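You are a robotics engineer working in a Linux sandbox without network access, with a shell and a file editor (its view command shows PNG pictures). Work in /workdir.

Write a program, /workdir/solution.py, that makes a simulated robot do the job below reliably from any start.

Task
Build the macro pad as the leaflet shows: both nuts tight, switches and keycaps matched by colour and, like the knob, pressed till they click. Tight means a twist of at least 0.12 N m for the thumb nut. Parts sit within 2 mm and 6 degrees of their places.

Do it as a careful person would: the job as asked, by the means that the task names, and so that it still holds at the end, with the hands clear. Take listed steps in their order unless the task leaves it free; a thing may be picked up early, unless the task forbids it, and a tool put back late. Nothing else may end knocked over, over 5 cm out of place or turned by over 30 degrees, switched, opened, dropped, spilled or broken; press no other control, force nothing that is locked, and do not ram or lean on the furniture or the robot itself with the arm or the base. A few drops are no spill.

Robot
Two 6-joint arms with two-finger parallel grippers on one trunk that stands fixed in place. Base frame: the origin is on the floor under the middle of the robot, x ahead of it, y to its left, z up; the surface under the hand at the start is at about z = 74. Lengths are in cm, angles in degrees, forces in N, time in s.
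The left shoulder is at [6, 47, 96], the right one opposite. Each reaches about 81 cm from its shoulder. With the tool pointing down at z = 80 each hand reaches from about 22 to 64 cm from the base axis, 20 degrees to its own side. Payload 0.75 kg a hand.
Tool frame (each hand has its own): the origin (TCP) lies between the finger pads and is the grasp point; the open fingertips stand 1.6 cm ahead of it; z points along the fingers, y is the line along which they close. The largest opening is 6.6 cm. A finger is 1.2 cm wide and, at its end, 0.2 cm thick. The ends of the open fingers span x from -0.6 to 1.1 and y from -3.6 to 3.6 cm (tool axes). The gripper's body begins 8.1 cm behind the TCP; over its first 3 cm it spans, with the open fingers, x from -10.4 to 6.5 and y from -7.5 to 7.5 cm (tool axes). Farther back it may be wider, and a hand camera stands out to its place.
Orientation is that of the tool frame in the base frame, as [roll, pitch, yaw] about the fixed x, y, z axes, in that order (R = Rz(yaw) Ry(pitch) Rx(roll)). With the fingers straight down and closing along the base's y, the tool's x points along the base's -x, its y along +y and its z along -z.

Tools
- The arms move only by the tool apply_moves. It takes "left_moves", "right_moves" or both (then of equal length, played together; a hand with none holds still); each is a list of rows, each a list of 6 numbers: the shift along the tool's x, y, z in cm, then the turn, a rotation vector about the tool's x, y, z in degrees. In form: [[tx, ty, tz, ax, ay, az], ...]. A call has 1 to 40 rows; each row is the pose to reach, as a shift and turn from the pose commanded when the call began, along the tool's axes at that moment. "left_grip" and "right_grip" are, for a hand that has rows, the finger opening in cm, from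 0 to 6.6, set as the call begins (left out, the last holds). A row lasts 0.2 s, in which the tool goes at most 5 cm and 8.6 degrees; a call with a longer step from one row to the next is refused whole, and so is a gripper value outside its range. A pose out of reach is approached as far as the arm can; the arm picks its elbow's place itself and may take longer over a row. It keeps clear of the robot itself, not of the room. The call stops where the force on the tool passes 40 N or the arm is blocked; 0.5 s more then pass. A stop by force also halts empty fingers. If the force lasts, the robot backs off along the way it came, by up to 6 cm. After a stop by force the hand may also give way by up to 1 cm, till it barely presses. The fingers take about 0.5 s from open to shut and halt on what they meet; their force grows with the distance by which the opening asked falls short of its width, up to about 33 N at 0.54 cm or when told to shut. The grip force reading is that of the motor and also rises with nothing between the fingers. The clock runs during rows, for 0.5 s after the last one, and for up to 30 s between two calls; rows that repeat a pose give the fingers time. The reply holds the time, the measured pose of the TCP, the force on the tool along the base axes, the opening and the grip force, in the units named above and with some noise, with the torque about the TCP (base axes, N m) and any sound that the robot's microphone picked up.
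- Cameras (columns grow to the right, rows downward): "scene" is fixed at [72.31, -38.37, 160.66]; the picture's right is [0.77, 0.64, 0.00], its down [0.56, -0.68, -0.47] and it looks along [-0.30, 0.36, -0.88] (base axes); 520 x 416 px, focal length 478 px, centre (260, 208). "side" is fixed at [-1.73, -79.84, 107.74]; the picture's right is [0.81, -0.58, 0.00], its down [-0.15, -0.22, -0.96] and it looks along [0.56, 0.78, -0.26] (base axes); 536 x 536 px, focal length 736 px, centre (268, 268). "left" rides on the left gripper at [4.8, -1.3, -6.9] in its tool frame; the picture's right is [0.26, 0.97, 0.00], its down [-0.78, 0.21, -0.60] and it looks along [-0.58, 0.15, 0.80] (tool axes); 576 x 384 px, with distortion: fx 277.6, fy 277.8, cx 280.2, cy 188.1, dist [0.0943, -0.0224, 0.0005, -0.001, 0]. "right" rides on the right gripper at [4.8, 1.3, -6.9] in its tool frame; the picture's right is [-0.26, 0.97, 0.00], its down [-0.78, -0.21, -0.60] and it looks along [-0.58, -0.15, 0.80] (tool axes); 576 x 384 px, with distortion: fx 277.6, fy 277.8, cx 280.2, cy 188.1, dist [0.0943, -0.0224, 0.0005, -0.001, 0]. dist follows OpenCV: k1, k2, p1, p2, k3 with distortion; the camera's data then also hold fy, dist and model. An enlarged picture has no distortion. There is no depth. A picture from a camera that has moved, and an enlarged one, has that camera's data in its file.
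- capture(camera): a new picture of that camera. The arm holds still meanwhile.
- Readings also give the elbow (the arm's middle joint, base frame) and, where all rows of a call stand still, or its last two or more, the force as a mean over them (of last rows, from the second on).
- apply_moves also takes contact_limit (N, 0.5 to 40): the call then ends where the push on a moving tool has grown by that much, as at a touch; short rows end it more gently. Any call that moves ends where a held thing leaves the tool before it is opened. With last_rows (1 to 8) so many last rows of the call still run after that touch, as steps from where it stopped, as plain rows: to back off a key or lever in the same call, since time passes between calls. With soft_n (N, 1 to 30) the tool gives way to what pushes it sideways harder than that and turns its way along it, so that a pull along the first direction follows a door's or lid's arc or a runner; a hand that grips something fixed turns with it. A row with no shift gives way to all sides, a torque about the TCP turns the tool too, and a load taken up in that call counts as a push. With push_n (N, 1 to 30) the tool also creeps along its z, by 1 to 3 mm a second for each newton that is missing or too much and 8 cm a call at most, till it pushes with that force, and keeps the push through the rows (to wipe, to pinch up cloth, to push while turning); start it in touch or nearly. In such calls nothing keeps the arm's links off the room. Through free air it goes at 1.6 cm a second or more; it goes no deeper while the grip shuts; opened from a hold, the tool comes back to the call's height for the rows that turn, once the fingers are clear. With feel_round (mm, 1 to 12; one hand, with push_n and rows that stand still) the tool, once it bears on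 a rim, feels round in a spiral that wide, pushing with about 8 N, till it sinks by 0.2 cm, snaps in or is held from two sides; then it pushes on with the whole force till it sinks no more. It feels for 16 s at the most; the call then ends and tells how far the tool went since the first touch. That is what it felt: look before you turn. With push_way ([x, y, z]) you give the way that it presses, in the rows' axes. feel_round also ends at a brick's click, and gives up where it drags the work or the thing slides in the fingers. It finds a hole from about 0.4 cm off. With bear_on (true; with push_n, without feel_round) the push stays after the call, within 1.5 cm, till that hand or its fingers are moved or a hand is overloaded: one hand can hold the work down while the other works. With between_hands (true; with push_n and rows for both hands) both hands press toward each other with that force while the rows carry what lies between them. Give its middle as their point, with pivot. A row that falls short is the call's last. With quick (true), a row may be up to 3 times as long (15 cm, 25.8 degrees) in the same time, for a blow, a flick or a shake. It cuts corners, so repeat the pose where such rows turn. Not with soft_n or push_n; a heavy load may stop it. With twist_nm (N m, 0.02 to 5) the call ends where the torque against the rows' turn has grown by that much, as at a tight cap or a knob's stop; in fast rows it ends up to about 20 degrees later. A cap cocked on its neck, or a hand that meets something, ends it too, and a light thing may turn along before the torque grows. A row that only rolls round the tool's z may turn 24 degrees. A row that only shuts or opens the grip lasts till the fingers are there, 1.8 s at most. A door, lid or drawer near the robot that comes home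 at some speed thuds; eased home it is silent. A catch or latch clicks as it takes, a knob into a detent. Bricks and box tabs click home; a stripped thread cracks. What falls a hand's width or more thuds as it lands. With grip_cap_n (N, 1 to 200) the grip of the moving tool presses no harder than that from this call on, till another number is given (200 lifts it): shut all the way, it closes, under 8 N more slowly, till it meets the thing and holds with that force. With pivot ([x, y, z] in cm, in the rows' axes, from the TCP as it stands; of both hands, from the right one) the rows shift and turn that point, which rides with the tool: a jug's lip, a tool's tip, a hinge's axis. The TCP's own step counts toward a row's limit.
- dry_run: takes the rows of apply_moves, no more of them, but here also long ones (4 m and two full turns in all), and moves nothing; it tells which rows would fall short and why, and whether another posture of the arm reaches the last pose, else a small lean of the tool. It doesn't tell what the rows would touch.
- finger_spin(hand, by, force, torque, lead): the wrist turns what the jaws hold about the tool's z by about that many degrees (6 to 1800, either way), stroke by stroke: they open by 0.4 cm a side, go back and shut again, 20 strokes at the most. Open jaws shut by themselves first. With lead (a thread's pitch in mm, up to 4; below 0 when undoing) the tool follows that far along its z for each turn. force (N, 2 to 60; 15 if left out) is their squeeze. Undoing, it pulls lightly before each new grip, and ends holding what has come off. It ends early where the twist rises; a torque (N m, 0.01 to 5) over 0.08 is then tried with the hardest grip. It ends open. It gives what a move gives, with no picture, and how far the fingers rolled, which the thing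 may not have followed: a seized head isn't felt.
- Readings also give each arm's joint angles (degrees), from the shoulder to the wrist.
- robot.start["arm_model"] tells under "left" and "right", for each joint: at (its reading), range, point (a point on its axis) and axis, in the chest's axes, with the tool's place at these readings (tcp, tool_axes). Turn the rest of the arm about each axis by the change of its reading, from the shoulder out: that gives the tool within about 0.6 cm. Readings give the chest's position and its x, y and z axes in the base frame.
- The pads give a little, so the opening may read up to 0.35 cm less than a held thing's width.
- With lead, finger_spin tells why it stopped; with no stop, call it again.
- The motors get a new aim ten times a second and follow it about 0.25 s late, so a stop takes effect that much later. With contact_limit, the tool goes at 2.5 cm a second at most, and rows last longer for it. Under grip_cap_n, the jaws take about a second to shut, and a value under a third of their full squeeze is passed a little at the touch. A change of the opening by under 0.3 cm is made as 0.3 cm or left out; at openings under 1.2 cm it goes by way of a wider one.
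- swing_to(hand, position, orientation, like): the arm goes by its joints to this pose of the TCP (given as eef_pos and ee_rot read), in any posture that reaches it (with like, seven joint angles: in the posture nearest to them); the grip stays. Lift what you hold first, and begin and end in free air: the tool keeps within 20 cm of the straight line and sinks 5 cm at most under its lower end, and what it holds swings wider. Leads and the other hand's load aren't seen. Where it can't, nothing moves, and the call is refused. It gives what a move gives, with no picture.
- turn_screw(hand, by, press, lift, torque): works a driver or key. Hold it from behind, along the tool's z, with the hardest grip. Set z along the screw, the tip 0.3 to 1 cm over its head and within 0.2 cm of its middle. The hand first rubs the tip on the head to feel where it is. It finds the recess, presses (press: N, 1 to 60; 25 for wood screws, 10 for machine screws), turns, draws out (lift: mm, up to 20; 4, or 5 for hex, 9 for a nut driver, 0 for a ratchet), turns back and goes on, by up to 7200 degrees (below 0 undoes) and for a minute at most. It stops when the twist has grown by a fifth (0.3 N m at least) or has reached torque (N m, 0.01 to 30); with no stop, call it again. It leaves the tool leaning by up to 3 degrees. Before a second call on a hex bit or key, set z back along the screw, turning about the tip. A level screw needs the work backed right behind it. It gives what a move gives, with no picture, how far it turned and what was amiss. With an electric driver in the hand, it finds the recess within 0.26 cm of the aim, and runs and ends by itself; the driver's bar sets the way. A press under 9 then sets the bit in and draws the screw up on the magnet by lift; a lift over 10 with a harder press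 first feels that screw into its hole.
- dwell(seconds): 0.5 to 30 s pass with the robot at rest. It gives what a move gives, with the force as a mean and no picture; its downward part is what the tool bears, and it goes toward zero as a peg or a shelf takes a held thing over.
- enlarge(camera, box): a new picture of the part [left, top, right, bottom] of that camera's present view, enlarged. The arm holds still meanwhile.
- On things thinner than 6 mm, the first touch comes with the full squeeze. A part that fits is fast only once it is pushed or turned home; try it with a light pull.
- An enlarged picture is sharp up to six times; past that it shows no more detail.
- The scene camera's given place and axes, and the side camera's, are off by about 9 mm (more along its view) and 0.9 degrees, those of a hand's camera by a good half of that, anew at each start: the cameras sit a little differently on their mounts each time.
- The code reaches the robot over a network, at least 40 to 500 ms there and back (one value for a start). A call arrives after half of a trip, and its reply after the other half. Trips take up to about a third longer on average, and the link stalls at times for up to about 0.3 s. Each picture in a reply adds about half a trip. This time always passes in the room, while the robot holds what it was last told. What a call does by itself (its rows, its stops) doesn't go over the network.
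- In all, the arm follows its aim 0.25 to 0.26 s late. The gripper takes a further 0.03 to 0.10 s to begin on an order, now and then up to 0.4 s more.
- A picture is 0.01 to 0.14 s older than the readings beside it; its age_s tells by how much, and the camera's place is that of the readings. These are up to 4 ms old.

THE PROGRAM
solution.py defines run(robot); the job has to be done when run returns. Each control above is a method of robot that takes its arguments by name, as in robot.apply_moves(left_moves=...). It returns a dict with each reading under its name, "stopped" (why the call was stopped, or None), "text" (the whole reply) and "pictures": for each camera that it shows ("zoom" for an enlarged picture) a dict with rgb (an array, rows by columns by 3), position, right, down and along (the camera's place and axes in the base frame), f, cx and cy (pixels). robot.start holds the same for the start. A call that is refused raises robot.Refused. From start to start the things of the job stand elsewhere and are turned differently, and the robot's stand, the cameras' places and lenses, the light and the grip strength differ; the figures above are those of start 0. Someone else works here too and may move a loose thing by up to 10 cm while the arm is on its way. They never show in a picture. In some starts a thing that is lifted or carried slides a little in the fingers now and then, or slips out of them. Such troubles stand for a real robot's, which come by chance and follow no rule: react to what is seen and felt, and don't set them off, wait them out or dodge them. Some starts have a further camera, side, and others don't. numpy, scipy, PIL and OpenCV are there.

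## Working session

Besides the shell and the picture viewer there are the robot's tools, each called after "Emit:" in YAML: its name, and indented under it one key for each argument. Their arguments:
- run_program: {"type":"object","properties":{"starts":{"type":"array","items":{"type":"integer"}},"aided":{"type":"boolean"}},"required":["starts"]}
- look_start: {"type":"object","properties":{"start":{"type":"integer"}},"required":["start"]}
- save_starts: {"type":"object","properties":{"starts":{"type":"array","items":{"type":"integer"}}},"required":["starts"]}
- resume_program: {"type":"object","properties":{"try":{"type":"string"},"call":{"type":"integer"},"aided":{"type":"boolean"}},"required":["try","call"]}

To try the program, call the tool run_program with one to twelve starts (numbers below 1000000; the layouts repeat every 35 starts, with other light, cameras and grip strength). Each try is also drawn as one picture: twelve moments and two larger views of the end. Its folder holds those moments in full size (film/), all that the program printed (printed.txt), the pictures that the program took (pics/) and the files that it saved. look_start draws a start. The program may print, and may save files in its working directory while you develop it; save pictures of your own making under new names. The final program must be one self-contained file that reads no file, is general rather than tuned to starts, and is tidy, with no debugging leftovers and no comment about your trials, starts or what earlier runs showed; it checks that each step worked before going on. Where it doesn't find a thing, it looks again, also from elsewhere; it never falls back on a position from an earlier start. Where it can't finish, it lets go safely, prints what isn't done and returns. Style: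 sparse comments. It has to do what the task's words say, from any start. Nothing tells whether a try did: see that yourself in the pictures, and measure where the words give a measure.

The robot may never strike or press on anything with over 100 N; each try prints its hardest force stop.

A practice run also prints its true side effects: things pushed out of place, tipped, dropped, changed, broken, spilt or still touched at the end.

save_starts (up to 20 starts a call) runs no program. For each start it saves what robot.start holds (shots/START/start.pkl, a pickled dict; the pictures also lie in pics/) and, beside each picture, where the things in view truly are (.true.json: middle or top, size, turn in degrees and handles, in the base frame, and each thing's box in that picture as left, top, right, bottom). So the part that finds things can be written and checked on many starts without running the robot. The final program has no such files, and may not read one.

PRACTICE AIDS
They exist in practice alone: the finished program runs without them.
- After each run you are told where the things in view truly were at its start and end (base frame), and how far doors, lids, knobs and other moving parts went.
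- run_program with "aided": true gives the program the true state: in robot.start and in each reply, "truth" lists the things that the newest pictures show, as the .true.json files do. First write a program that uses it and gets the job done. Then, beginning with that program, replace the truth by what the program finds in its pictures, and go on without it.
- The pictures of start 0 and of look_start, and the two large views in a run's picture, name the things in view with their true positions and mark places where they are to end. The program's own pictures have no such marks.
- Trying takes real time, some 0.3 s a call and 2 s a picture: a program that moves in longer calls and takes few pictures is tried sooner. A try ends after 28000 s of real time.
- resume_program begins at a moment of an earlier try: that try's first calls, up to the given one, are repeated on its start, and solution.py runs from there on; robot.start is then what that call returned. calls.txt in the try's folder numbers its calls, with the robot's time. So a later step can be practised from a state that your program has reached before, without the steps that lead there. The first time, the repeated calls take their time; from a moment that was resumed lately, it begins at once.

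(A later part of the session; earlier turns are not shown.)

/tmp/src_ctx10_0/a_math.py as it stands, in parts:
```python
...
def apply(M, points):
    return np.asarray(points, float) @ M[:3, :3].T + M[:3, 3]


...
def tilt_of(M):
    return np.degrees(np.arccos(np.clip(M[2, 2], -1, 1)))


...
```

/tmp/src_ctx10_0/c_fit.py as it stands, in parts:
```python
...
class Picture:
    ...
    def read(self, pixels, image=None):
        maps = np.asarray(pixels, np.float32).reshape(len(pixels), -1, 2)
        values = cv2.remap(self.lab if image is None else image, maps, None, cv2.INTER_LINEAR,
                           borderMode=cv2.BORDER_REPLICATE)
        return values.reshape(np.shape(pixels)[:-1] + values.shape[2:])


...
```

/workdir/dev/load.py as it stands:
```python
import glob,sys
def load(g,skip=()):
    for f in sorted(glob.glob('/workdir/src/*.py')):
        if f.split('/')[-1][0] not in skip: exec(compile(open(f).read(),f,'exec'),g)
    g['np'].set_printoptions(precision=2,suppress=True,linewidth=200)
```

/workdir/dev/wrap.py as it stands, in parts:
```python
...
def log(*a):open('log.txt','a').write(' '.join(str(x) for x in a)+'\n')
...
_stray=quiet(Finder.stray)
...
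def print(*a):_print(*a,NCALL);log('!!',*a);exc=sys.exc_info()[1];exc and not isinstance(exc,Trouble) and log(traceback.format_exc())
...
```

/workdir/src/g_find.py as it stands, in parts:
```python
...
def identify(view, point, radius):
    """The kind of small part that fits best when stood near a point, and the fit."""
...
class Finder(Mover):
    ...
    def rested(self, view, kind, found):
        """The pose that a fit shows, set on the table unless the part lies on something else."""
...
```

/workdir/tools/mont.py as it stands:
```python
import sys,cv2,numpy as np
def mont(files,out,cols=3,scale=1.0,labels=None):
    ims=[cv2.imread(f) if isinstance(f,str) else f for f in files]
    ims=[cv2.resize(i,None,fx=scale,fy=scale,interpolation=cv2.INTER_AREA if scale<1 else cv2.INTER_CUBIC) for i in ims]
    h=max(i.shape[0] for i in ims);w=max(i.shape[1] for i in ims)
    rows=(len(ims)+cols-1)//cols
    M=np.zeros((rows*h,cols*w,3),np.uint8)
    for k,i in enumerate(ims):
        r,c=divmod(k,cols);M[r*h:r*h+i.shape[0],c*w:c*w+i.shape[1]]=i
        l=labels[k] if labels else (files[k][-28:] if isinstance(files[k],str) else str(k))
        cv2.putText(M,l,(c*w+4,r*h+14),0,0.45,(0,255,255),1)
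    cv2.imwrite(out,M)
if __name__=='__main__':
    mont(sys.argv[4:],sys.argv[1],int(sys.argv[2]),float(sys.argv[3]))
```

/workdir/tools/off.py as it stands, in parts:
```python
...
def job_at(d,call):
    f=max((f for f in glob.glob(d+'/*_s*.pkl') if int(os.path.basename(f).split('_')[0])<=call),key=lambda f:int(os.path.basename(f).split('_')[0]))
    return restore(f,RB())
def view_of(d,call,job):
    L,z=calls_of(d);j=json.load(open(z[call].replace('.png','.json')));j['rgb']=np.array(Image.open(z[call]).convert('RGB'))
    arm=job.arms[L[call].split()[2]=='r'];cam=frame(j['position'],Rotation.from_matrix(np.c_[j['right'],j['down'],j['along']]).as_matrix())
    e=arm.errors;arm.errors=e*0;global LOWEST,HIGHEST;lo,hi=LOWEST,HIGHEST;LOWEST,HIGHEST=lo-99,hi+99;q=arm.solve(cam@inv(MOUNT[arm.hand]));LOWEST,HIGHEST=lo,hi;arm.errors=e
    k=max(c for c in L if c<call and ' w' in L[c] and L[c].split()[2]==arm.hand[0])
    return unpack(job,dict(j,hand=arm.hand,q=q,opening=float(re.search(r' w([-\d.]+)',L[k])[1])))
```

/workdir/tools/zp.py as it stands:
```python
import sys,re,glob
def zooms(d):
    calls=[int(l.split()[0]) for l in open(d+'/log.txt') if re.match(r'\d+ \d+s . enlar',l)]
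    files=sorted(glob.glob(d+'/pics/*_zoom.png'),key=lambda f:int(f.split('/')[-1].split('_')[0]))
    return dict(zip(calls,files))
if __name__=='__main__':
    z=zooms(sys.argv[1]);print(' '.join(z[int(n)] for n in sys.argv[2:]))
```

```bash
cd /workdir && cat tools/show.sh; cat dev/wrap.py; . tools/show.sh; show 048_start159 78 125 | cut -c1-220
```

```text
show () 
{ 
    awk -v a=$2 -v b=$3 '{if($1+0>0 && $2 ~ /s$/)n=$1} n>=a && n<=b' runs/$1/log.txt | cut -c1-210
}
brief () { awk -v a=$2 -v b=$3 '{if($1+0>0 && $2 ~ /s$/)n=$1} n>=a && n<=b {if($0 ~ />> take|>> put_down|^!!|DROP|>> hunt|INSPECT (switch|cap|nut|knob)|== STEP|grip=0.00/ || ($0 ~ /stray|identify/ && $0 !~ /wide/)) print n": "$0}' runs/$1/log.txt | grep -v "RNG\|NCALL" | sed 's/  */ /g; s/\[[-0-9. ]*\] \[\([-0-9. ]*\)\]$/\1/' | cut -c1-150; }
# dev wrapper: logging, overlays, snapshots. exec after load(globals())
import pickle,os,re,time,types,traceback
NAMES={'macro pad case':'case','circuit board':'board','switch plate':'plate','thumb nut':'nut','pad switch':'switch','pad keycap':'cap'}
NCALL=[0];DEPTH=[0];os.makedirs('ov',exist_ok=True);T0=time.time()
CAP=[1900]
class Cap(BaseException):pass
def log(*a):open('log.txt','a').write(' '.join(str(x) for x in a)+'\n')
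def draw(pic,items,name=None,s=1):
    im=cv2.resize(pic.rgb[...,::-1],None,fx=s,fy=s,interpolation=cv2.INTER_CUBIC)
    for shape,pose in items:
        P,_,_=outline(pic,shape,pose,7,[i for i in items if i[0] is not shape])
        for u in (pic.project(apply(pose,P))+0.5)*s-0.5: cv2.circle(im,tuple(int(x*16) for x in u),12,(0,0,255),-1,cv2.LINE_AA,4)
    if name:cv2.imwrite(name,im)
    return im
def txt(r,h='left'):
    keep=[l for l in r['text'].split('\n') if not l.startswith(('left_','right_','chest','time')) and 'joints allow' not in l]
    return f"{r[h+'_eef_pos']} F{r[h+'_wrist_force']} Tz{r[h+'_ft_torque'][2]} w{r[h+'_width']} g{r[h+'_gripper_force']} "+' / '.join(k[:90] for k in keep)
_call=Arm.call
def call(s,name,**k):
    if NCALL[0]>CAP[0]:raise Cap()
    r=_call(s,name,**k);NCALL[0]+=1
    a=' '.join(f'{x}={y:.2f}' if isinstance(y,float) else f'{x}={y}' if not x.endswith('_moves') else f'{len(y)}r' for x,y in k.items()).replace(s.hand+'_','')
    log(f"{NCALL[0]} {s.state['time']:.0f}s {s.hand[0]} {name[:5]} {a}",'-> '+txt({**s.state,**r},s.hand) if name!='enlarge' else '')
    return r
Arm.call=call
def kind_of(shape):return next((k for k,v in SHAPES.items() if v is shape),'pad')
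def hook(name):
    f=globals()[name]
    def g(pic,*a,**k):
        DEPTH[0]+=1
        try:r=f(pic,*a,**k)
        finally:DEPTH[0]-=1
        if DEPTH[0]==0:
            if name=='identify':sh,best,P=SHAPES[r[0]],r[1],pic.local(frame(a[0]))
            else:sh,best,P=a[0],(r[0] if name=='search' else r),(a[1][0] if name=='search' else a[1])
            log('     ',name,kind_of(sh),round(best.score,2),best.count,gap(P,best.pose),tint_of(pic,r[0],best.pose) if name=='identify' and r[0] not in ROUND else '')
            pic.items={**getattr(pic,'items',{}),id(sh):(sh,best.pose)}
            if not hasattr(pic,'n'):pic.n=NCALL[0]
            draw(pic,list(pic.items.values()),f'ov/{pic.n}.jpg')
        return r
    globals()[name]=g
for n in('fit','search','identify'):hook(n)
def quiet(f):
    def g(*a,**k):
        DEPTH[0]+=1
        try:return f(*a,**k)
        finally:DEPTH[0]-=1
    return g
_efe=quiet(end_for_end)
def end_for_end(*a):
    r=_efe(*a);log('      ENDS',round(r,3));return r
Finder.scan=quiet(Finder.scan)
_stray=quiet(Finder.stray)
def stray(s,view,kind,colour,middle,radius,grain=0.06):
    r=_stray(s,view,kind,colour,middle,radius,grain);P=s.rested(view,kind,r)
    if r.score>0.4 or grain<0.07:log('      stray',colour,kind,round(r.score,2),apply(P,MIDDLE),'tilt',round(tilt_of(P)),'wide'*(grain>0.07))
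    if grain<0.07 and (tilt_of(P)>8 or r.score<0.5):draw(view,[(SHAPES[kind],r.pose)],f'ov/{NCALL[0]}s.jpg')
    return r
Finder.stray=stray
def trace(cls,*names,show=lambda r:r):
    for name in names:
        def make(f,name):
            def g(s,*a,**k):
                d=[str(x) if isinstance(x,(Thing,str,int,complex)) else x.hand if isinstance(x,Arm) else f'way({x.arm.hand} a{x.angle} l{x.lean} sl{x.slant:.0f} p{x.plain:d} o{x.opening:.1f} c{getattr(x,"cost",0):.1f} {None if x.goal is None else x.goal[:2,3]})' if isinstance(x,Way) else '' for x in a]
                log('>>',name,*d,f'[{time.time()-T0:.0f}]');r=f(s,*a,**k);log('<<',name,r if isinstance(r,(bool,float,str,Thing,np.ndarray,np.bool_)) else '');return r
            return g
        setattr(cls,name,make(getattr(cls,name),name))
def register():
    m=sys.modules.setdefault('snap',types.ModuleType('snap'))
    for c in list(globals().values()):
        if isinstance(c,type) and c.__name__ in('Arm','World','Thing','Shape','View','Picture','Fit','Job','Way'):c.__module__='snap';setattr(m,c.__name__,c)
def dump(job,name):
    register();rb=job.builder.robot
    for a in job.arms:a.robot=None
    st={x:job.state.pop(x) for x in('pictures','truth') if x in job.state}
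    pickle.dump((job,NCALL[0]),open(name,'wb'))
    for a in job.arms:a.robot=rb
    job.state.update(st)
def restore(name,robot):
    register();job,NCALL[0]=pickle.load(open(name,'rb'))
    for a in job.arms:a.robot=robot
    job.state.update(robot.start)
    for t in job.things()+[s[2] for s in job.world.sightings if s[2] is not None]:
        t.spread=PROPPED if t.spread[2]>1 else RESTING if np.array_equal(t.spread,RESTING) else t.spread
        if t is not job.pad:t.shape=SHAPES[t.kind]
        t.__dict__.setdefault('failures',[])
    job.__dict__.setdefault('filled',[]);job.__dict__.setdefault('searches',0)
    return job
def listing(job):
    log('things',' | '.join(f'{t} {t.place[:2].round(1)} {yaw_of(t.pose):.0f} {t.score:.2f}' for t in job.things()),'leaflet',job.leaflet)

_judge=quiet(Job.judge)
def judge(s,view,base,kind,seat,heights):
    r=_judge(s,view,base,kind,seat,heights);log('   INSPECT',kind,round(r[0],2),r[1],'clicked'*s.builder.clicked)
    draw(view,[(s.pad.shape,base),(SHAPES[kind],base@seat@step(r[1]))],f'ov/{NCALL[0]}.jpg');return r
Job.judge=judge
_offer=Job.offer;SEAT=[None]
def offer(s,seat):SEAT[0]=seat;return _offer(s,seat)
Job.offer=offer
_sp=Job.sight_pad
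def sight_pad(s,view,*a,**k):
    r=_sp(s,view,*a,**k)
    if r and s.held is not None and s.held.kind not in LARGE and SEAT[0] is not None:
        b=view.blockers;view.blockers=b+[(s.held.shape,inv(view.arm.mount())@s.held.grasp)]
        e=_judge(s,view,r.pose,s.held.kind,SEAT[0],(0,.2,.4));view.blockers=b;log('      EMPTY',s.held.kind,round(e[0],2),e[1])
    return r
Job.sight_pad=sight_pad
_sink=Arm.sink
def sink(s,pose,point=(PAD_X,0,TIP_Z),**k):
    r=_sink(s,pose,point,**k);log('      sink',round(r,2),*s.miss(pose,point));return r
Arm.sink=sink
_print=print
def print(*a):_print(*a,NCALL);log('!!',*a);exc=sys.exc_info()[1];exc and not isinstance(exc,Trouble) and log(traceback.format_exc())
def drive(job,first=0,last=99):
    try:
        for k,a in list(enumerate(job.steps()))[first:last]:
            if k:dump(job,f'{NCALL[0]}_s{k}.pkl')
            if not job.persist(*a):print('FAILED',a[0]);break
            if not k:listing(job)
        job.withdraw()
    except Cap:print('CAP')
    print('end cpu',round(time.process_time()),'real',round(time.time()-T0))

def pack(v):return dict(rgb=v.rgb,f=v.f,cx=v.c[0]+.5,cy=v.c[1]+.5,hand=v.arm.hand,q=v.q,opening=v.opening)
def unpack(job,d):
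    v=View.__new__(View);Picture.__init__(v,d);v.arm=job.arms[d['hand']=='right'];v.q=d['q'];v.opening=d['opening']
    v.blockers=[(finger_shape(v.opening,0.06),inv(v.arm.mount()))];return v
78 158s l apply 17r grip=2.20 -> [45.44, 22.1, 83.65] F[-4.8, 2.7, 0.4] Tz0.05 w2.24 g0.1 
79 158s l enlar camera=left box=[0, 37, 372, 286] 
      search case 0.73 508 [-0.07 -0.02 -0.04 -1.06  0.38 -0.09] 
      fit case 0.73 846 [-0.01 -0.01 -0.   -0.33  0.14 -0.01] 
80 162s l apply 12r -> [45.63, 22.14, 78.23] F[-0.3, -1.3, 1.6] Tz0.06 w2.24 g0.1 
81 163s l apply 2r -> [45.47, 22.1, 77.99] F[-2.1, 0.9, 1.0] Tz0.01 w2.24 g0.1 
82 164s l apply 2r -> [45.52, 22.15, 77.94] F[-0.2, 0.4, 1.0] Tz-0.05 w2.24 g0.0 
83 166s l apply 2r -> [45.55, 22.16, 77.75] F[-0.8, 0.4, 2.8] Tz-0.01 w2.24 g0.1 
84 167s l apply 2r -> [45.42, 22.17, 77.51] F[-2.1, 0.2, 0.0] Tz0.09 w2.24 g0.0 
      sink -0.13 [0.06 0.01 0.13] [-0.16 -0.05  0.08]
85 169s l apply 3r grip=0.00 -> [45.45, 22.21, 77.5] F[-1.3, 0.7, 4.3] Tz0.06 w0.42 g30.8 
86 172s l apply 14r -> [38.24, 22.13, 77.37] F[5.2, -3.2, -6.6] Tz-0.09 w0.42 g30.9 
87 173s l apply 1r -> [38.19, 22.11, 77.38] F[-0.4, 1.3, -2.7] Tz0.0 w0.42 g31.3 
88 175s l apply 2r grip=2.80 -> [38.21, 22.09, 77.39] F[-0.4, 1.5, -0.1] Tz-0.04 w2.82 g0.1 
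89 176s l apply 5r -> [38.22, 21.96, 81.36] F[0.8, -0.2, -3.2] Tz-0.01 w2.82 g0.1 
90 179s l apply 10r grip=6.60 -> [42.0, 17.75, 93.08] F[-3.9, 3.6, 0.1] Tz0.09 w6.6 g0.1 
91 179s l enlar camera=left box=[127, 0, 430, 201] 
      search case 0.35 384 [-0.47 -0.11  0.12  0.97  0.02  7.19] 
      fit case 0.36 644 [ 0.01  0.02  0.01  1.06  0.06 -0.08] 
92 183s l apply 12r grip=6.60 -> [41.43, 21.15, 102.61] F[-0.2, -0.7, -1.9] Tz-0.06 w6.6 g0.0 
93 183s l enlar camera=left box=[93, 0, 464, 247] 
      search case 0.85 287 [-0.51  0.39  0.05 -0.08  0.13 -4.93] 
      fit case 0.85 481 [-0.   -0.   -0.   -0.05  0.04 -0.02] 
      ENDS -0.022
<< tow 
>> locate board  [129]
<< locate board
>> take board way(left a180 l0 sl0 p1 o6.5 c1.4 None) [130]
94 190s l apply 26r grip=6.53 -> [38.88, 45.49, 83.23] F[-0.2, 0.4, 0.0] Tz0.12 w6.6 g0.1 
95 190s l enlar camera=left box=[90, 0, 454, 242] 
      search board 0.91 337 [ 0.03 -0.02 -0.1   0.    0.44  4.89] 
      fit board 0.91 565 [ 0.    0.    0.    0.03 -0.04 -0.  ] 
96 194s l apply 12r -> [38.78, 45.56, 76.58] F[1.2, -0.3, 2.2] Tz0.02 w6.6 g0.0 
97 195s l apply 2r -> [38.58, 45.61, 76.23] F[-1.9, 0.4, 2.1] Tz0.02 w6.6 g0.1 
98 196s l apply 2r -> [38.64, 45.57, 76.17] F[-7.9, 1.1, 14.9] Tz-0.02 w6.53 g0.0 
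      sink 0.38 [ 0.22 -0.02 -0.38] [-0.43  0.3  -0.11]
!! the board: the fingers do not get down beside the part
>> recover [137]
99 197s l apply 1r -> [38.62, 45.58, 76.19] F[-2.0, 0.3, 2.2] Tz-0.03 w6.58 g0.0 
100 199s l apply 8r -> [38.73, 45.54, 80.29] F[1.0, -0.6, -2.0] Tz-0.03 w6.6 g0.1 
<< recover 
101 205s l apply 22r grip=6.60 -> [41.78, 17.04, 92.79] F[-3.4, 3.5, -0.8] Tz-0.04 w6.6 g0.1 
102 205s l enlar camera=left box=[130, 0, 435, 202] 
      search case 0.91 351 [ 0.01 -0.    0.   -0.17 -0.05 16.07] 
      fit case 0.91 584 [ 0.    0.   -0.    0.04  0.02 -0.01] 
103 208s l apply 8r grip=3.00 -> [42.9, 16.89, 84.41] F[-0.2, 0.2, 2.1] Tz-0.07 w2.99 g0.0 
104 208s l enlar camera=left box=[66, 0, 479, 275] 
      search case 0.87 285 [ 0.01 -0.    0.02 -0.12  0.06 -0.07] 
      fit case 0.87 476 [ 0.   -0.    0.   -0.03  0.03 -0.  ] 
   INSPECT board 0.3 [ 0.02  0.03  0.12 -1.72  1.02  0.52] 
>> locate board  [146]
<< locate board
>> take board way(left a180 l-14 sl14 p1 o6.5 c2.0 None) [147]
105 213s l apply 20r grip=6.53 -> [37.46, 44.12, 82.61] F[4.9, -1.0, -1.7] Tz0.09 w6.49 g0.1 
106 213s l enlar camera=left box=[88, 0, 455, 245] 
      search board 0.9 339 [ 0.03 -0.01  0.04  0.03 -0.25  5.06] 
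      fit board 0.9 558 [-0.   -0.    0.   -0.05 -0.04  0.01] 
107 217s l apply 12r -> [38.61, 45.61, 76.59] F[-2.5, -0.2, 2.2] Tz0.01 w6.49 g0.2 
108 218s l apply 2r -> [38.82, 45.7, 76.37] F[-0.1, -0.6, 2.2] Tz0.01 w6.49 g0.0 
109 219s l apply 2r -> [38.83, 45.65, 76.18] F[0.2, 0.3, 3.0] Tz0.0 w6.49 g0.0 
110 220s l apply 2r -> [38.86, 45.68, 76.1] F[-2.2, -0.1, 6.5] Tz-0.02 w6.48 g0.1 
      sink 0.35 [-0.19 -0.02 -0.35] [ 0.11 -0.2  -0.14]
!! the board: the fingers do not get down beside the part
>> recover [154]
111 221s l apply 1r -> [38.97, 45.73, 76.15] F[1.1, 0.0, -0.9] Tz0.0 w6.49 g0.0 
112 223s l apply 7r -> [39.01, 45.67, 80.21] F[1.0, -0.3, -3.1] Tz0.0 w6.49 g0.0 
<< recover 
113 229s l apply 23r grip=6.60 -> [41.76, 16.85, 93.08] F[-3.9, 5.2, -1.0] Tz-0.07 w6.49 g0.0 
114 229s l enlar camera=left box=[132, 0, 434, 200] 
      search case 0.89 351 [ 0.   -0.01 -0.01 -0.05 -0.05 16.06] 
      fit case 0.9 586 [-0.   -0.    0.   -0.09  0.    0.01] 
115 232s l apply 9r grip=3.00 -> [42.46, 17.01, 84.28] F[-1.3, -0.7, 1.6] Tz-0.07 w2.99 g0.0 
116 232s l enlar camera=left box=[72, 0, 480, 271] 
      search case 0.87 291 [-0.    0.02  0.    0.03  0.05 -0.03] 
      fit case 0.87 489 [ 0.    0.    0.    0.    0.01 -0.01] 
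   INSPECT board 0.3 [ 0.03  0.04  0.14 -1.02  1.1   0.5 ] 
>> locate board  [162]
<< locate board
>> take board way(left a180 l14 sl14 p1 o6.5 c2.6 None) [162]
117 237s l apply 20r grip=6.53 -> [40.51, 46.78, 82.81] F[4.5, 0.0, -1.1] Tz0.02 w6.49 g0.0 
118 237s l enlar camera=left box=[84, 0, 457, 248] 
      search board 0.88 351 [-0.07  0.   -0.05 -0.17  0.44  4.87] 
      fit board 0.89 586 [-0.   -0.   -0.    0.04  0.01 -0.  ] 
119 241s l apply 12r -> [39.17, 45.39, 76.86] F[0.8, 0.4, 2.5] Tz0.01 w6.49 g0.2 
120 242s l apply 2r -> [39.15, 45.43, 76.83] F[-0.2, -0.5, -0.1] Tz0.06 w6.49 g0.1 
121 244s l apply 2r -> [39.12, 45.72, 76.79] F[-0.9, 1.0, 0.3] Tz-0.03 w6.49 g0.2 
122 245s l apply 2r -> [39.06, 45.63, 76.84] F[-2.2, -0.8, 0.6] Tz0.0 w6.49 g0.0 
123 246s l apply 2r -> [39.08, 45.59, 76.45] F[-2.5, -0.1, 3.0] Tz0.06 w6.49 g0.0 
124 247s l apply 2r -> [39.13, 45.56, 76.42] F[-6.4, 0.6, 12.4] Tz-0.04 w6.43 g0.0 
      sink 0.38 [ 0.    0.01 -0.38] [-0.29 -0.02 -0.08]
!! the board: the fingers do not get down beside the part
>> recover [171]
125 248s l apply 1r -> [39.12, 45.57, 76.42] F[-1.5, 0.9, 5.2] Tz0.0 w6.48 g0.0 
```

```bash
cd /workdir && cat tools/off.py tools/raw.py tools/cases.py; ls runs/048_start159 | head -50
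```

```text
import sys,glob,os;sys.path[:0]=['/workdir/dev','/workdir/tools']
from load import load;load(globals());os.chdir('/tmp');RAW={k:globals()[k] for k in('fit','search','identify','end_for_end')};exec(open('/workdir/dev/wrap.py').read());globals().update(RAW);os.chdir('/workdir');print=_print;log=lambda *a:None
from mont import mont
class RB:start={}
def survey_of(d):
    job=restore(d+'/job.pkl',RB());return job,[[unpack(job,v) for v in s] for s in pickle.load(open(d+'/survey.pkl','rb'))]
import json
from zp import zooms
from PIL import Image
@functools.cache
def calls_of(d):
    return {int(l.split()[0]):l for l in open(d+'/log.txt') if re.match(r'\d+ \d+s ',l)},zooms(d)
def job_at(d,call):
    f=max((f for f in glob.glob(d+'/*_s*.pkl') if int(os.path.basename(f).split('_')[0])<=call),key=lambda f:int(os.path.basename(f).split('_')[0]))
    return restore(f,RB())
def view_of(d,call,job):
    L,z=calls_of(d);j=json.load(open(z[call].replace('.png','.json')));j['rgb']=np.array(Image.open(z[call]).convert('RGB'))
    arm=job.arms[L[call].split()[2]=='r'];cam=frame(j['position'],Rotation.from_matrix(np.c_[j['right'],j['down'],j['along']]).as_matrix())
    e=arm.errors;arm.errors=e*0;global LOWEST,HIGHEST;lo,hi=LOWEST,HIGHEST;LOWEST,HIGHEST=lo-99,hi+99;q=arm.solve(cam@inv(MOUNT[arm.hand]));LOWEST,HIGHEST=lo,hi;arm.errors=e
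    k=max(c for c in L if c<call and ' w' in L[c] and L[c].split()[2]==arm.hand[0])
    return unpack(job,dict(j,hand=arm.hand,q=q,opening=float(re.search(r' w([-\d.]+)',L[k])[1])))
# python tools/raw.py out cols scale run:call[s] ...   (s = overlay of stray, o = overlay)
import sys;sys.path.insert(0,'/workdir/tools')
import cv2,numpy as np,functools,os
from zp import zooms
Z=functools.cache(zooms)
out,cols,sc=sys.argv[1],int(sys.argv[2]),float(sys.argv[3]);ims=[]
for a in sys.argv[4:]:
    r,c=a.split(':');d=f'/workdir/runs/{r[:3]}_start{r[4:]}'
    f=f'{d}/ov/{c}.jpg' if c[-1]=='s' else f'{d}/ov/{c[:-1]}.jpg' if c[-1]=='o' else Z(d)[int(c)]
    im=cv2.imread(f) if os.path.exists(f) else np.zeros((384,576,3),np.uint8);im=cv2.resize(im,(int(576*sc),int(384*sc)),interpolation=cv2.INTER_AREA)
    cv2.putText(im,a,(3,14),0,.45,(0,0,0),3);cv2.putText(im,a,(3,14),0,.45,(255,255,255),1);ims.append(im)
ims+=[ims[0]*0]*(-len(ims)%cols)
cv2.imwrite(out,np.vstack([np.hstack(ims[k:k+cols]) for k in range(0,len(ims),cols)]))
import glob,re,sys
for d in sorted(glob.glob(f'/workdir/runs/{sys.argv[1]}_start*')):
    n=0;out=[];cur=None
    for l in open(d+'/log.txt'):
        m=re.match(r'(\d+) \d+s ',l)
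        if m:n=int(m[1])
        if l.startswith('>> persist'):cur=[];name=l[11:].split('  ')[0].strip()[:16]
        if l.startswith('!!') and ("multiply" in l or 'injected' in l):cur.append(f'DROP{n}')
        elif l.startswith('!!') and cur is not None and len(cur)<7:cur.append(f'!{n}')
        m=re.match(r' +stray .* ([\d.]+) \[(.*)\] tilt (\d+) $',l)
        if m and cur is not None and int(m[3])>12 and len(cur)<6:cur.append(f'{n}:{m[1]}/z{m[2].split()[2]}/t{m[3]}')
        if l.startswith('== STEP') and cur and not(len(cur)==1):print(d[-3:],l[8:].strip(),' '.join(cur))
1034_drop.pk
202_s2.pkl
237_s3.pkl
247_drop.pk
312_s4.pkl
322_drop.pk
468_s5.pkl
500_drop.pk
595_s6.pkl
607_drop.pk
690_s7.pkl
718_drop.pk
772_s8.pkl
77_s1.pkl
803_drop.pk
839_s9.pkl
870_drop.pk
930_s10.pkl
959_drop.pk
998_s11.pkl
calls.txt
film
film.png
log.txt
ov
pics
printed.txt
solution.py
```

```bash
cd /workdir && for d in runs/048_start*; do grep -n "stray None" $d/log.txt | grep -v wide | head -0; done; cat > /tmp/t10.py <<'E'
exec(open('/workdir/tools/off.py').read())
import re
ims=[]
for d in sorted(glob.glob('runs/048_start*')):
    n=0;intake=None
    for l in open(d+'/log.txt'):
        m=re.match(r'(\d+) \d+s ',l)
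        if m:n=int(m[1])
        if l.startswith('>> take'):intake=l.split()[2]
        if l.startswith('<< take'):intake=None
        m=re.match(r' +stray None (\w+) ([\d.]+) \[(.*)\] tilt (\d+) $',l)
        if m and intake:
            job=job_at(d,n);v=view_of(d,n,job);mid=np.array(m[3].split(),float)
            job.loose=[t for t in job.loose if t.kind!=m[1]]
            kind,found=identify(v,mid*(1,1,0)+TABLE*UP,1.5)
            f=_stray(job,v,m[1],None,mid,1.5);P=job.rested(v,m[1],f)
            print(d[-3:],n,m[1],'old',m[2],m[4],'| id',kind,round(found.score,2),'| new',round(f.score,2),'tilt',round(tilt_of(P)),'z',round(P[2,3],2),flush=True)
E
time python /tmp/t10.py 2>&1 | tail -70
```

```text
159 1365 knob old 0.5 99 | id cap 0.46 | new 0.79 tilt 89 z 74.95
159 1368 knob old 0.44 98 | id cap 0.44 | new 0.7 tilt 89 z 74.95
159 1382 knob old 0.48 99 | id cap 0.53 | new 0.79 tilt 89 z 74.95
159 1404 knob old 0.46 99 | id cap 0.51 | new 0.79 tilt 89 z 74.95
159 1418 knob old 0.47 99 | id cap 0.5 | new 0.78 tilt 89 z 74.95
159 1432 knob old 0.48 99 | id cap 0.48 | new 0.8 tilt 89 z 74.95
159 1435 knob old 0.0 27 | id nut 0.83 | new 0.0 tilt 29 z 74.42
159 1449 knob old 0.47 99 | id cap 0.53 | new 0.8 tilt 89 z 74.95
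159 1463 knob old 0.47 99 | id cap 0.49 | new 0.79 tilt 89 z 74.95
159 1477 knob old 0.48 93 | id cap 0.5 | new 0.79 tilt 89 z 74.95
159 1479 knob old 0.0 0 | id nut 0.79 | new 0.55 tilt 0 z 73.95
159 1493 knob old 0.4 81 | id nut 0.63 | new 0.54 tilt 89 z 74.94
159 1509 knob old 0.49 99 | id cap 0.5 | new 0.8 tilt 89 z 74.95
159 1523 knob old 0.47 99 | id cap 0.47 | new 0.78 tilt 89 z 74.95
159 1537 knob old 0.47 99 | id cap 0.49 | new 0.79 tilt 89 z 74.95
159 1551 knob old 0.48 99 | id cap 0.49 | new 0.8 tilt 89 z 74.95
159 1565 knob old 0.48 99 | id cap 0.47 | new 0.78 tilt 89 z 74.95
159 1585 knob old 0.47 99 | id cap 0.49 | new 0.78 tilt 89 z 74.95
159 1599 knob old 0.47 99 | id cap 0.47 | new 0.79 tilt 89 z 74.95
159 1613 knob old 0.48 99 | id cap 0.51 | new 0.79 tilt 89 z 74.95
159 1616 knob old 0.0 33 | id nut 0.82 | new 0.0 tilt 26 z 74.38
159 1630 knob old 0.49 99 | id cap 0.46 | new 0.78 tilt 89 z 74.95
159 1633 knob old 0.44 98 | id cap 0.42 | new 0.49 tilt 91 z 74.98
159 1649 knob old 0.46 99 | id cap 0.5 | new 0.78 tilt 89 z 74.95
159 1665 knob old 0.47 99 | id cap 0.46 | new 0.78 tilt 89 z 74.95
159 1681 knob old 0.49 99 | id cap 0.47 | new 0.78 tilt 89 z 74.95
159 1684 knob old 0.0 35 | id nut 0.83 | new 0.0 tilt 28 z 74.4
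159 1698 knob old 0.45 99 | id cap 0.48 | new 0.79 tilt 89 z 74.95
159 1712 knob old 0.47 99 | id cap 0.49 | new 0.79 tilt 89 z 74.94
159 1728 knob old 0.47 99 | id cap 0.48 | new 0.79 tilt 89 z 74.95
159 1742 knob old 0.48 99 | id cap 0.46 | new 0.79 tilt 89 z 74.95
159 1762 knob old 0.49 99 | id cap 0.48 | new 0.78 tilt 89 z 74.95
159 1765 knob old 0.0 28 | id nut 0.82 | new 0.0 tilt 28 z 74.4
159 1781 knob old 0.46 99 | id cap 0.47 | new 0.78 tilt 89 z 74.95
159 1795 knob old 0.47 99 | id cap 0.45 | new 0.79 tilt 89 z 74.95
159 1809 knob old 0.24 0 | id cap 0.35 | new 0.24 tilt 0 z 73.95
159 1823 knob old 0.49 99 | id cap 0.5 | new 0.79 tilt 89 z 74.95
159 1826 knob old 0.46 98 | id cap 0.44 | new 0.71 tilt 89 z 74.95
159 1840 knob old 0.53 91 | id cap 0.35 | new 0.53 tilt 89 z 74.95
159 1857 knob old 0.62 0 | id knob 0.62 | new 0.61 tilt 0 z 73.95
162 79 nut old 0.79 0 | id nut 0.79 | new 0.78 tilt 0 z 73.95
162 173 nut old 0.74 0 | id nut 0.74 | new 0.73 tilt 0 z 73.95
162 191 nut old 0.73 0 | id nut 0.73 | new 0.73 tilt 0 z 73.95
162 1163 knob old 0.62 0 | id knob 0.62 | new 0.63 tilt 0 z 73.95
162 1182 knob old 0.15 139 | id cap 0.17 | new 0.35 tilt 95 z 75.06
162 1185 knob old 0.35 35 | id cap 0.26 | new 0.42 tilt 107 z 75.35
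162 1187 knob old 0.45 40 | id cap 0.39 | new 0.22 tilt 115 z 75.51
162 1208 knob old 0.59 0 | id knob 0.6 | new 0.6 tilt 0 z 73.95
165 157 nut old 0.75 0 | id nut 0.74 | new 0.74 tilt 0 z 73.95
165 759 knob old 0.61 0 | id knob 0.83 | new 0.84 tilt 0 z 73.95
165 781 knob old 0.57 0 | id knob 0.58 | new 0.58 tilt 0 z 73.95
165 813 knob old 0.68 86 | id cap 0.56 | new 0.78 tilt 86 z 77.28
165 835 knob old 0.42 74 | id cap 0.52 | new 0.47 tilt 82 z 77.48
165 853 knob old 0.42 74 | id cap 0.5 | new 0.46 tilt 80 z 77.62
165 871 knob old 0.46 93 | id cap 0.54 | new 0.75 tilt 88 z 77.15
165 889 knob old 0.44 84 | id cap 0.61 | new 0.42 tilt 91 z 78.37
165 975 knob old 0.43 96 | id cap 0.57 | new 0.78 tilt 88 z 77.25
165 991 knob old 0.49 95 | id cap 0.51 | new 0.78 tilt 88 z 77.29
165 994 knob old 0.51 93 | id cap 0.52 | new 0.69 tilt 90 z 77.18
165 997 knob old 0.63 89 | id cap 0.52 | new 0.77 tilt 88 z 77.32
165 1023 knob old 0.43 96 | id cap 0.56 | new 0.78 tilt 88 z 77.28
165 1039 knob old 0.42 74 | id cap 0.51 | new 0.44 tilt 90 z 78.29
165 1115 knob old 0.42 96 | id cap 0.59 | new 0.77 tilt 88 z 77.28
165 1131 knob old 0.48 94 | id cap 0.51 | new 0.76 tilt 88 z 77.27
165 1149 knob old 0.44 93 | id cap 0.51 | new 0.73 tilt 88 z 77.16
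165 1255 knob old 0.43 93 | id cap 0.53 | new 0.72 tilt 88 z 77.17
165 1275 knob old 0.5 94 | id cap 0.58 | new 0.79 tilt 88 z 77.27
165 1278 knob old 0.57 96 | id cap 0.34 | new 0.69 tilt 90 z 77.18
165 1280 knob old 0.59 90 | id cap 0.32 | new 0.56 tilt 88 z 77.2
165 1295 knob old 0.48 0 | id knob 0.48 | new 0.48 tilt 0 z 73.95
real	1m53.815s
user	1m57.204s
sys	0m0.227s
```

```bash
cd /workdir && cat runs/048_start150/printed.txt | tail -40; grep -n "stopped\|Stopped\|heard" runs/048_start150/log.txt | cut -c1-200 | tail -20; grep "^things" runs/048_start150/log.txt
```

```text
nut: injected drop [179]
the yellow switch: injected drop [237]
the yellow switch: the switch is not to be found [329]
the orange switch: injected drop [407]
the red switch: injected drop [495]
the red switch: the switch cannot be got hold of [568]
the red switch: the switch cannot be got hold of [614]
the red switch: the switch cannot be got hold of [694]
the red switch: the switch cannot be got hold of [754]
the red switch: the switch cannot be got hold of [790]
the red switch: the switch cannot be got hold of [852]
the red switch: the switch cannot be got hold of [966]
FAILED the red switch [966]
the pink switch: injected drop [998]
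the pink switch: the pink switch lies askew in the fingers [1043]
the yellow cap: injected drop [1104]
the orange cap: injected drop [1207]
the red cap: the cap is not in its place [1363]
the knob: injected drop [1643]
the knob: no way to take the knob [1656]
the knob: no way to take the knob [1667]
the knob: no way to take the knob [1678]
the knob: no way to take the knob [1689]
the knob: no way to take the knob [1700]
the knob: no way to take the knob [1711]
the knob: no way to take the knob [1722]
FAILED the knob [1722]
end cpu 419 real 3159 [1728]
708:393 703s l apply 4r -> [50.25, 19.93, 78.78] F[-2.9, 1.1, 17.1] Tz-0.03 w0.76 g0.9 heard: snap
822:459 807s l apply 4r -> [50.04, 22.52, 78.77] F[-0.9, -0.1, 21.2] Tz-0.01 w0.74 g0.4 heard: snap
2520:1175 2535s l apply 4r -> [49.7, 19.9, 79.96] F[-3.3, 0.8, 22.7] Tz-0.03 w0.69 g0.4 heard: snap
2678:1264 2689s l apply 4r -> [49.42, 22.75, 78.78] F[-0.4, 1.0, 10.9] Tz-0.09 w1.73 g23.0 heard: snap
things plate [47.1 43.6] -72 0.00 | board [37.7 43.4] 30 0.00 | blue cap [ 42.6 -37.7] 5 0.59 | yellow cap [ 62.7 -21.4] 77 0.60 | pink cap [ 64.9 -39.3] 78 0.62 | knob [ 71.7 -23.3] 1 0.52 | knob [61.9 -8.6] 1 0.83 | knob [ 64.7 -18.5] 1 0.52 | knob [ 72.9 -14.4] 6 0.52 | red cap [51.5 -6.4] 54 0.77 | blue switch [ 42.5 -12.7] 58 0.77 | red switch [45.2 -8.6] 56 0.74 | green switch [27.2 13.7] 37 0.86 | purple switch [33.2  3.6] 33 0.72 | blue cap [38.8  0.3] 52 0.79 | yellow switch [40.   6.5] 38 0.80 | purple cap [40.6 10.9] 64 0.73 | pink switch [41.2 -3.9] -3 0.78 | orange switch [45.5  4.8] 9 0.74 | yellow cap [46.6  8.9] 9 0.82 | pink cap [47.6 -4. ] 5 0.85 | orange cap [55.4  6.8] 29 0.91 | green cap [56.2  1.2] 77 0.89 | knob [72.5  9.7] -4 0.52 | knob [73.7 -4.8] 2 0.52 | knob [71.3 18.8] 2 0.53 | nut [36.9 20.1] 3 0.80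 | nut [32.1 23.1] -1 0.81 | case [49.1 21.1] -83 0.00 leaflet 62.0
```

```bash
cd /workdir && ls shots/10; python - <<'E'
import json
for c in ('scene',):
    j=json.load(open(f'/workdir/shots/10/pics/000_{c}.true.json'))
    for t in (j if isinstance(j,list) else j.get('things',j)):
        if 'leaf' in str(t) or 'knob' in str(t): print(t)
E
for d in runs/04[78]_start*; do echo -n "$d "; grep -h "^things" $d/log.txt 2>/dev/null| sed 's/.*leaflet/leaflet/' ; done; python tools/mont.py view/m.png 2 1 runs/048_start150/film/$(ls runs/048_start150/film | head -1) runs/048_start150/film/$(ls runs/048_start150/film | tail -1); ls runs/048_start150/film
```

```text
pics
start.pkl
runs/047_start140 runs/047_start160 runs/047_start161 runs/047_start163 runs/048_start141 leaflet 58.0
runs/048_start142 leaflet 59.25
runs/048_start143 leaflet 64.0
runs/048_start144 leaflet 63.25
runs/048_start145 leaflet 60.0
runs/048_start150 leaflet 62.0
runs/048_start151 leaflet 63.0
runs/048_start155 leaflet 63.5
runs/048_start156 leaflet 59.25
runs/048_start159 leaflet 58.5
runs/048_start162 leaflet 61.0
runs/048_start165 leaflet 58.5
00_0s.png
01_76s.png
02_177s.png
03_342s.png
04_687s.png
05_946s.png
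06_1174s.png
07_1632s.png
08_2234s.png
09_2750s.png
10_3218s.png
11_3611s.png
```

View /workdir/runs/048_start150/film.png

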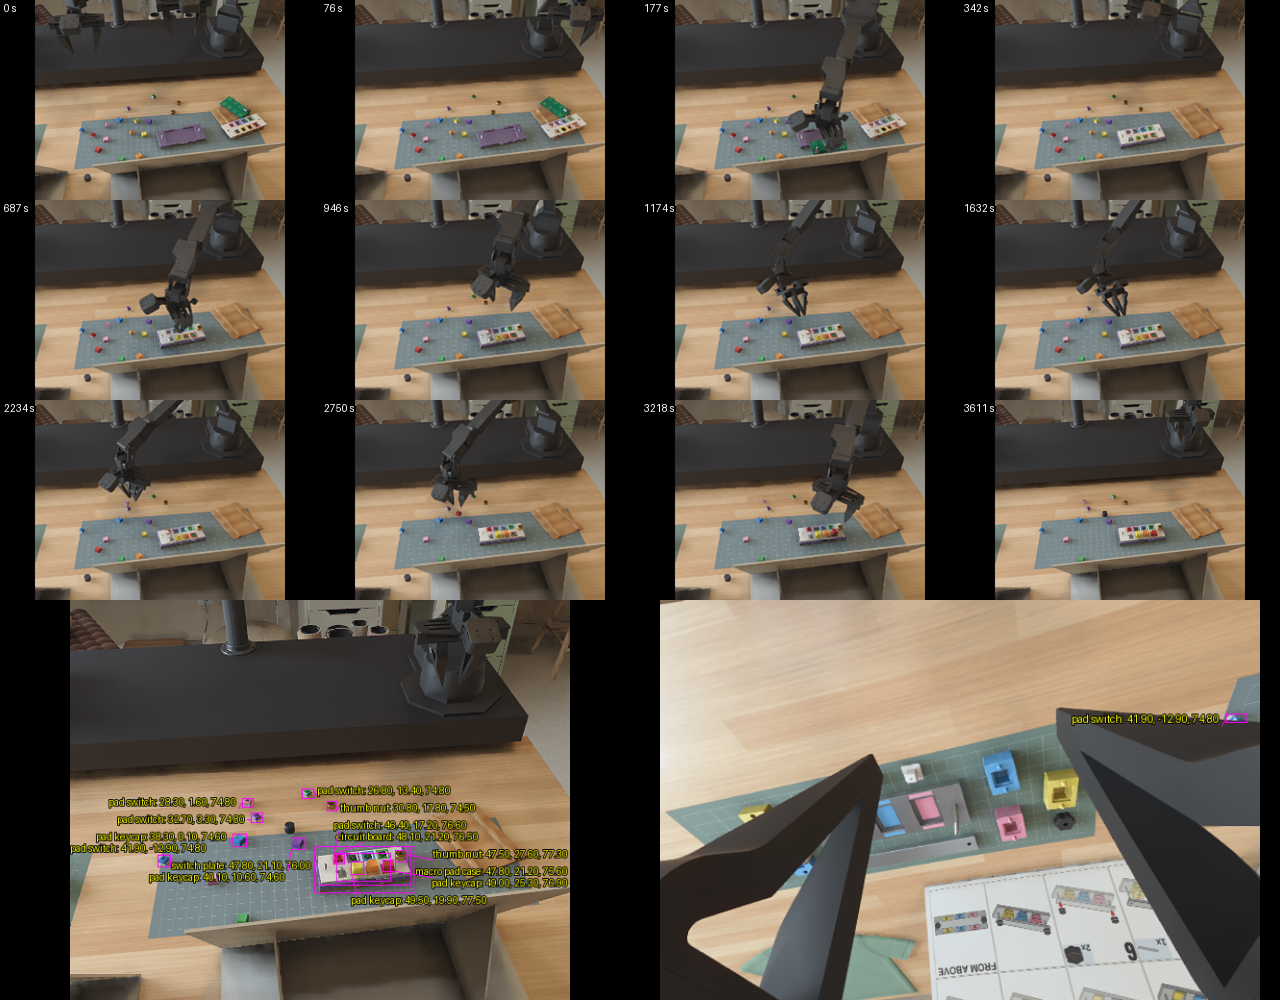

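```bash
cd /workdir && python - <<'E'
import re
for l in open('runs/048_start150/log.txt'):
    m=re.match(r'(\d+) (\d+)s r apply.*-> \[([-\d., ]+)\] F\[([-\d., ]+)\]',l)
    if m:
        p=eval(m[3]);F=eval(m[4])
        if p[1]<-18 and p[0]>46: print(l.strip()[:150])
E
ls runs/048_start150/ov | head -0; cat shots/10/pics/000_scene.true.json | head -c 1500
```

```text
15 25s r apply 10r grip=6.60 -> [48.82, -31.6, 102.34] F[-6.1, -1.3, -2.3] Tz-0.05 w6.6 g0.1
17 28s r apply 8r grip=6.60 -> [56.8, -32.54, 101.73] F[-7.7, -1.9, -3.0] Tz-0.03 w6.6 g0.0
19 31s r apply 10r grip=6.60 -> [54.81, -18.5, 100.42] F[1.4, -0.2, 1.5] Tz0.06 w6.6 g0.1
294 502s r apply 10r grip=6.60 -> [57.27, -24.43, 100.93] F[-9.5, -2.9, -3.1] Tz-0.07 w6.6 g0.1
296 505s r apply 7r grip=6.60 -> [52.23, -23.27, 102.49] F[7.3, 4.8, 2.4] Tz0.03 w6.6 g0.1
310 526s r apply 10r grip=6.60 -> [53.12, -38.58, 102.41] F[-7.0, -1.1, -2.3] Tz-0.05 w6.6 g0.1
312 529s r apply 7r grip=6.60 -> [58.14, -38.92, 101.8] F[-7.9, -0.7, -2.8] Tz-0.05 w6.6 g0.0
322 590s r apply 20r grip=6.60 -> [61.88, -43.13, 83.52] F[-6.2, 0.1, 3.8] Tz-0.12 w6.6 g0.1
324 593s r apply 10r grip=6.60 -> [61.75, -29.07, 83.73] F[-6.7, -2.4, -0.1] Tz0.01 w6.6 g0.0
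326 596s r apply 8r grip=6.60 -> [61.53, -22.49, 83.73] F[-9.7, -4.7, 0.6] Tz0.05 w6.6 g0.1
328 601s r apply 16r grip=6.60 -> [66.05, -30.41, 83.77] F[-9.5, -1.6, 6.0] Tz-0.11 w6.6 g0.0
330 603s r apply 1r -> [66.02, -30.4, 83.74] F[-3.3, -0.6, 0.2] Tz-0.06 w6.6 g0.0
331 604s r apply 4r -> [65.96, -30.35, 83.86] F[-2.6, -0.9, -1.9] Tz-0.05 w6.6 g0.0
332 606s r apply 5r -> [63.65, -30.56, 85.01] F[7.8, 2.7, -1.8] Tz0.01 w6.6 g0.0
1113 2424s r apply 26r grip=3.13 -> [58.61, -21.45, 79.0] F[-4.3, -3.1, 2.2] Tz-0.02 w3.15 g0.1
1115 2429s r apply 19r grip=3.43 -> [59.7, -42.62, 79.24] F[-3.2, -1.2, 2.4] Tz-0.02 w3.45 g0.1
1123 2452s r apply 19r grip=6.60 -> [53.01, -24.91, 101.74] F[-8.0, -3.3, -3.5] Tz-0.03 w6.55 g0.1
1125 2455s r apply 8r grip=6.60 -> [58.54, -26.48, 100.27] F[2.5, 0.4, 2.8] Tz-0.05 w6.55 g0.0
1127 2459s r apply 12r grip=6.60 -> [54.64, -43.3, 102.28] F[6.3, 1.2, 1.5] Tz-0.04 w6.55 g0.0
1129 2461s r apply 8r grip=6.60 -> [59.74, -43.5, 101.04] F[-8.8, 0.0, -3.2] Tz-0.07 w6.55 g0.0
1387 2900s r apply 10r grip=6.60 -> [47.94, -33.4, 102.23] F[-6.4, -1.4, -2.2] Tz-0.08 w6.6 g0.0
1389 2903s r apply 9r grip=6.60 -> [57.99, -33.59, 102.13] F[-10.0, -0.6, -3.2] Tz-0.07 w6.6 g0.1
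1391 2906s r apply 10r grip=6.60 -> [55.85, -19.65, 100.9] F[4.9, 1.6, -0.1] Tz0.06 w6.6 g0.1
1431 2994s r apply 17r grip=6.60 -> [52.08, -37.5, 83.46] F[-6.2, -0.7, 1.2] Tz-0.06 w6.6 g0.0
1433 2996s r apply 6r grip=6.60 -> [50.42, -35.95, 83.7] F[5.9, 1.5, -1.5] Tz-0.05 w6.6 g0.1
1435 2999s r apply 7r grip=6.60 -> [53.28, -36.11, 83.7] F[-6.8, -0.7, 0.4] Tz0.04 w6.6 g0.1
1505 3134s r apply 10r grip=6.60 -> [56.99, -23.68, 100.66] F[-5.9, -3.6, -3.4] Tz-0.02 w6.6 g0.1
1507 3136s r apply 7r grip=6.60 -> [51.76, -22.58, 102.1] F[9.6, 4.3, 3.4] Tz0.08 w6.6 g0.1
1521 3158s r apply 10r grip=6.60 -> [52.68, -37.93, 102.19] F[-6.9, -1.7, -2.3] Tz-0.03 w6.6 g0.1
1523 3160s r apply 7r grip=6.60 -> [57.78, -38.24, 101.46] F[-7.7, -0.9, -2.0] Tz0.03 w6.6 g0.1
1533 3209s r apply 17r grip=6.60 -> [52.21, -37.71, 83.72] F[-6.5, 0.3, 0.9] Tz-0.07 w6.6 g0.1
1654 3432s r apply 20r grip=6.60 -> [59.51, -38.4, 98.87] F[-9.9, -1.3, -3.3] Tz-0.06 w6.6 g0.1
1657 3435s r apply 1r -> [59.51, -38.44, 99.0] F[-6.2, -1.4, -2.3] Tz0.07 w6.6 g0.1
1658 3437s r apply 4r -> [59.62, -38.42, 99.3] F[-9.1, -1.7, -3.3] Tz0.02 w6.6 g0.0
1665 3460s r apply 20r grip=6.60 -> [59.73, -38.77, 98.85] F[-10.2, -0.8, -3.2] Tz-0.06 w6.6 g0.0
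1668 3463s r apply 1r -> [59.7, -38.78, 99.24] F[-10.3, -1.6, -3.2] Tz-0.01 w6.6 g0.0
1669 3464s r apply 4r -> [59.73, -38.83, 99.24] F[-10.9, -2.3, -3.6] Tz0.0 w6.6 g0.1
1676 3488s r apply 20r grip=6.60 -> [59.5, -38.72, 99.08] F[-10.0, -1.6, -3.3] Tz-0.07 w6.6 g0.0
1679 3490s r apply 1r -> [59.59, -38.72, 99.25] F[2.2, 0.7, 0.8] Tz-0.01 w6.6 g0.0
1680 3492s r apply 4r -> [59.67, -38.71, 99.57] F[-10.6, -1.4, -3.5] Tz-0.02 w6.6 g0.0
1687 3515s r apply 20r grip=6.60 -> [59.58, -38.5, 99.08] F[-11.2, -1.3, -2.9] Tz-0.03 w6.6 g0.1
1690 3518s r apply 1r -> [59.65, -38.51, 99.26] F[2.7, 0.6, 1.8] Tz-0.02 w6.6 g0.1
1691 3519s r apply 4r -> [59.68, -38.51, 99.44] F[-9.1, -1.2, -3.3] Tz0.03 w6.6 g0.2
1698 3542s r apply 18r grip=6.60 -> [57.78, -35.67, 98.84] F[-8.7, -1.0, -2.4] Tz-0.06 w6.6 g0.0
1701 3545s r apply 1r -> [57.79, -35.69, 99.21] F[-6.5, -1.5, -2.2] Tz-0.01 w6.6 g0.0
1702 3546s r apply 4r -> [57.86, -35.71, 99.45] F[-7.6, -0.6, -2.2] Tz-0.04 w6.6 g0.0
1709 3570s r apply 20r grip=6.60 -> [59.67, -36.51, 99.03] F[-10.4, -1.2, -2.6] Tz-0.05 w6.6 g0.0
1712 3572s r apply 1r -> [59.65, -36.53, 99.06] F[4.1, 0.8, 0.5] Tz0.01 w6.6 g0.0
1713 3574s r apply 4r -> [59.65, -36.53, 99.45] F[-11.3, -1.8, -3.9] Tz-0.02 w6.6 g0.1
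1720 3597s r apply 20r grip=6.60 -> [59.63, -36.5, 99.23] F[-9.3, -1.5, -3.1] Tz-0.03 w6.6 g0.0
1723 3599s r apply 1r -> [59.52, -36.52, 99.27] F[-9.7, -2.0, -3.6] Tz0.02 w6.6 g0.0
1724 3601s r apply 4r -> [59.6, -36.51, 99.66] F[-11.7, -1.6, -2.6] Tz0.02 w6.6 g0.0
1725 3602s r apply 1r -> [59.49, -36.53, 99.93] F[-5.6, -2.0, -1.0] Tz0.01 w6.6 g0.0
1726 3604s r apply 4r -> [59.57, -36.5, 100.16] F[-9.7, -0.9, -2.4] Tz0.03 w6.6 g0.2
{"time_s": 0.0, "things": [{"name": "macro pad case", "centre": [48.6, 20.9, 75.6], "size": [15.6, 6.6, 3.3], "yaw": -83.0, "tilt": 0, "foot_top_z": [74.0, 77.3], "box": [197, 191, 272, 260]}, {"name": "circuit board", "centre": [37.1, 43.2, 76.5], "size": [10.6, 5.8, 2.6], "yaw": 30.0, "tilt": 12, "foot_top_z": [74.4, 78.5], "box": [171, 319, 249, 353]}, {"name": "switch plate", "centre": [46.5, 43.4, 75.5], "size": [14.8, 5.8, 0.5], "yaw": -72.0, "tilt": 0, "foot_top_z": [75.3, 75.8], "box": [120, 269, 196, 352]}, {"name": "thumb nut", "centre": [36.4, 19.9, 74.5], "size": [1.8, 1.8, 1.0], "yaw": 148.0, "tilt": 0, "foot_top_z": [74.0, 75.0], "box": [292, 243, 303, 254]}, {"name": "thumb nut", "centre": [31.5, 22.8, 74.5], "size": [1.8, 1.8, 1.0], "yaw": -73.0, "tilt": 0, "foot_top_z": [74.0, 75.0], "box": [309, 264, 320, 276]}, {"name": "pad switch", "centre": [26.8, 13.5, 74.8], "size": [1.6, 1.6, 1.5], "yaw": -143.0, "tilt": 0, "foot_top_z": [74.0, 75.5], "box": [360, 243, 371, 253]}, {"name": "pad switch", "centre": [44.6, -8.7, 74.8], "size": [1.6, 1.6, 1.5], "yaw": 147.0, "tilt": 0, "foot_top_z": [74.0, 75.5], "box": [329, 149, 339, 158]}, {"name": "pad switch", "centre": [40.7, -4.0, 74.8], "size": [1.6, 1.6, 1.5], "yaw": -94.0, "tilt": 0, "foot_top_z": [74.0, 75.5], "box": [335, 166, 346, 175]}, {"name": "pad switch", "centre": [41.9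, -12.8, 74.8], "size": [1.6, 1.6, 1.5], "yaw": -122.0, "tilt": 0, "foot_top_z": [74.0, 75.5], "box": [350, 144, 360, 153]}, {"name": "p
```

```bash
cd /workdir && python tools/mont.py view/m.png 3 0.8 runs/048_start150/film/{00_0s,02_177s,03_342s,04_687s,05_946s,11_3611s}.png
```

```text
(no output)
```

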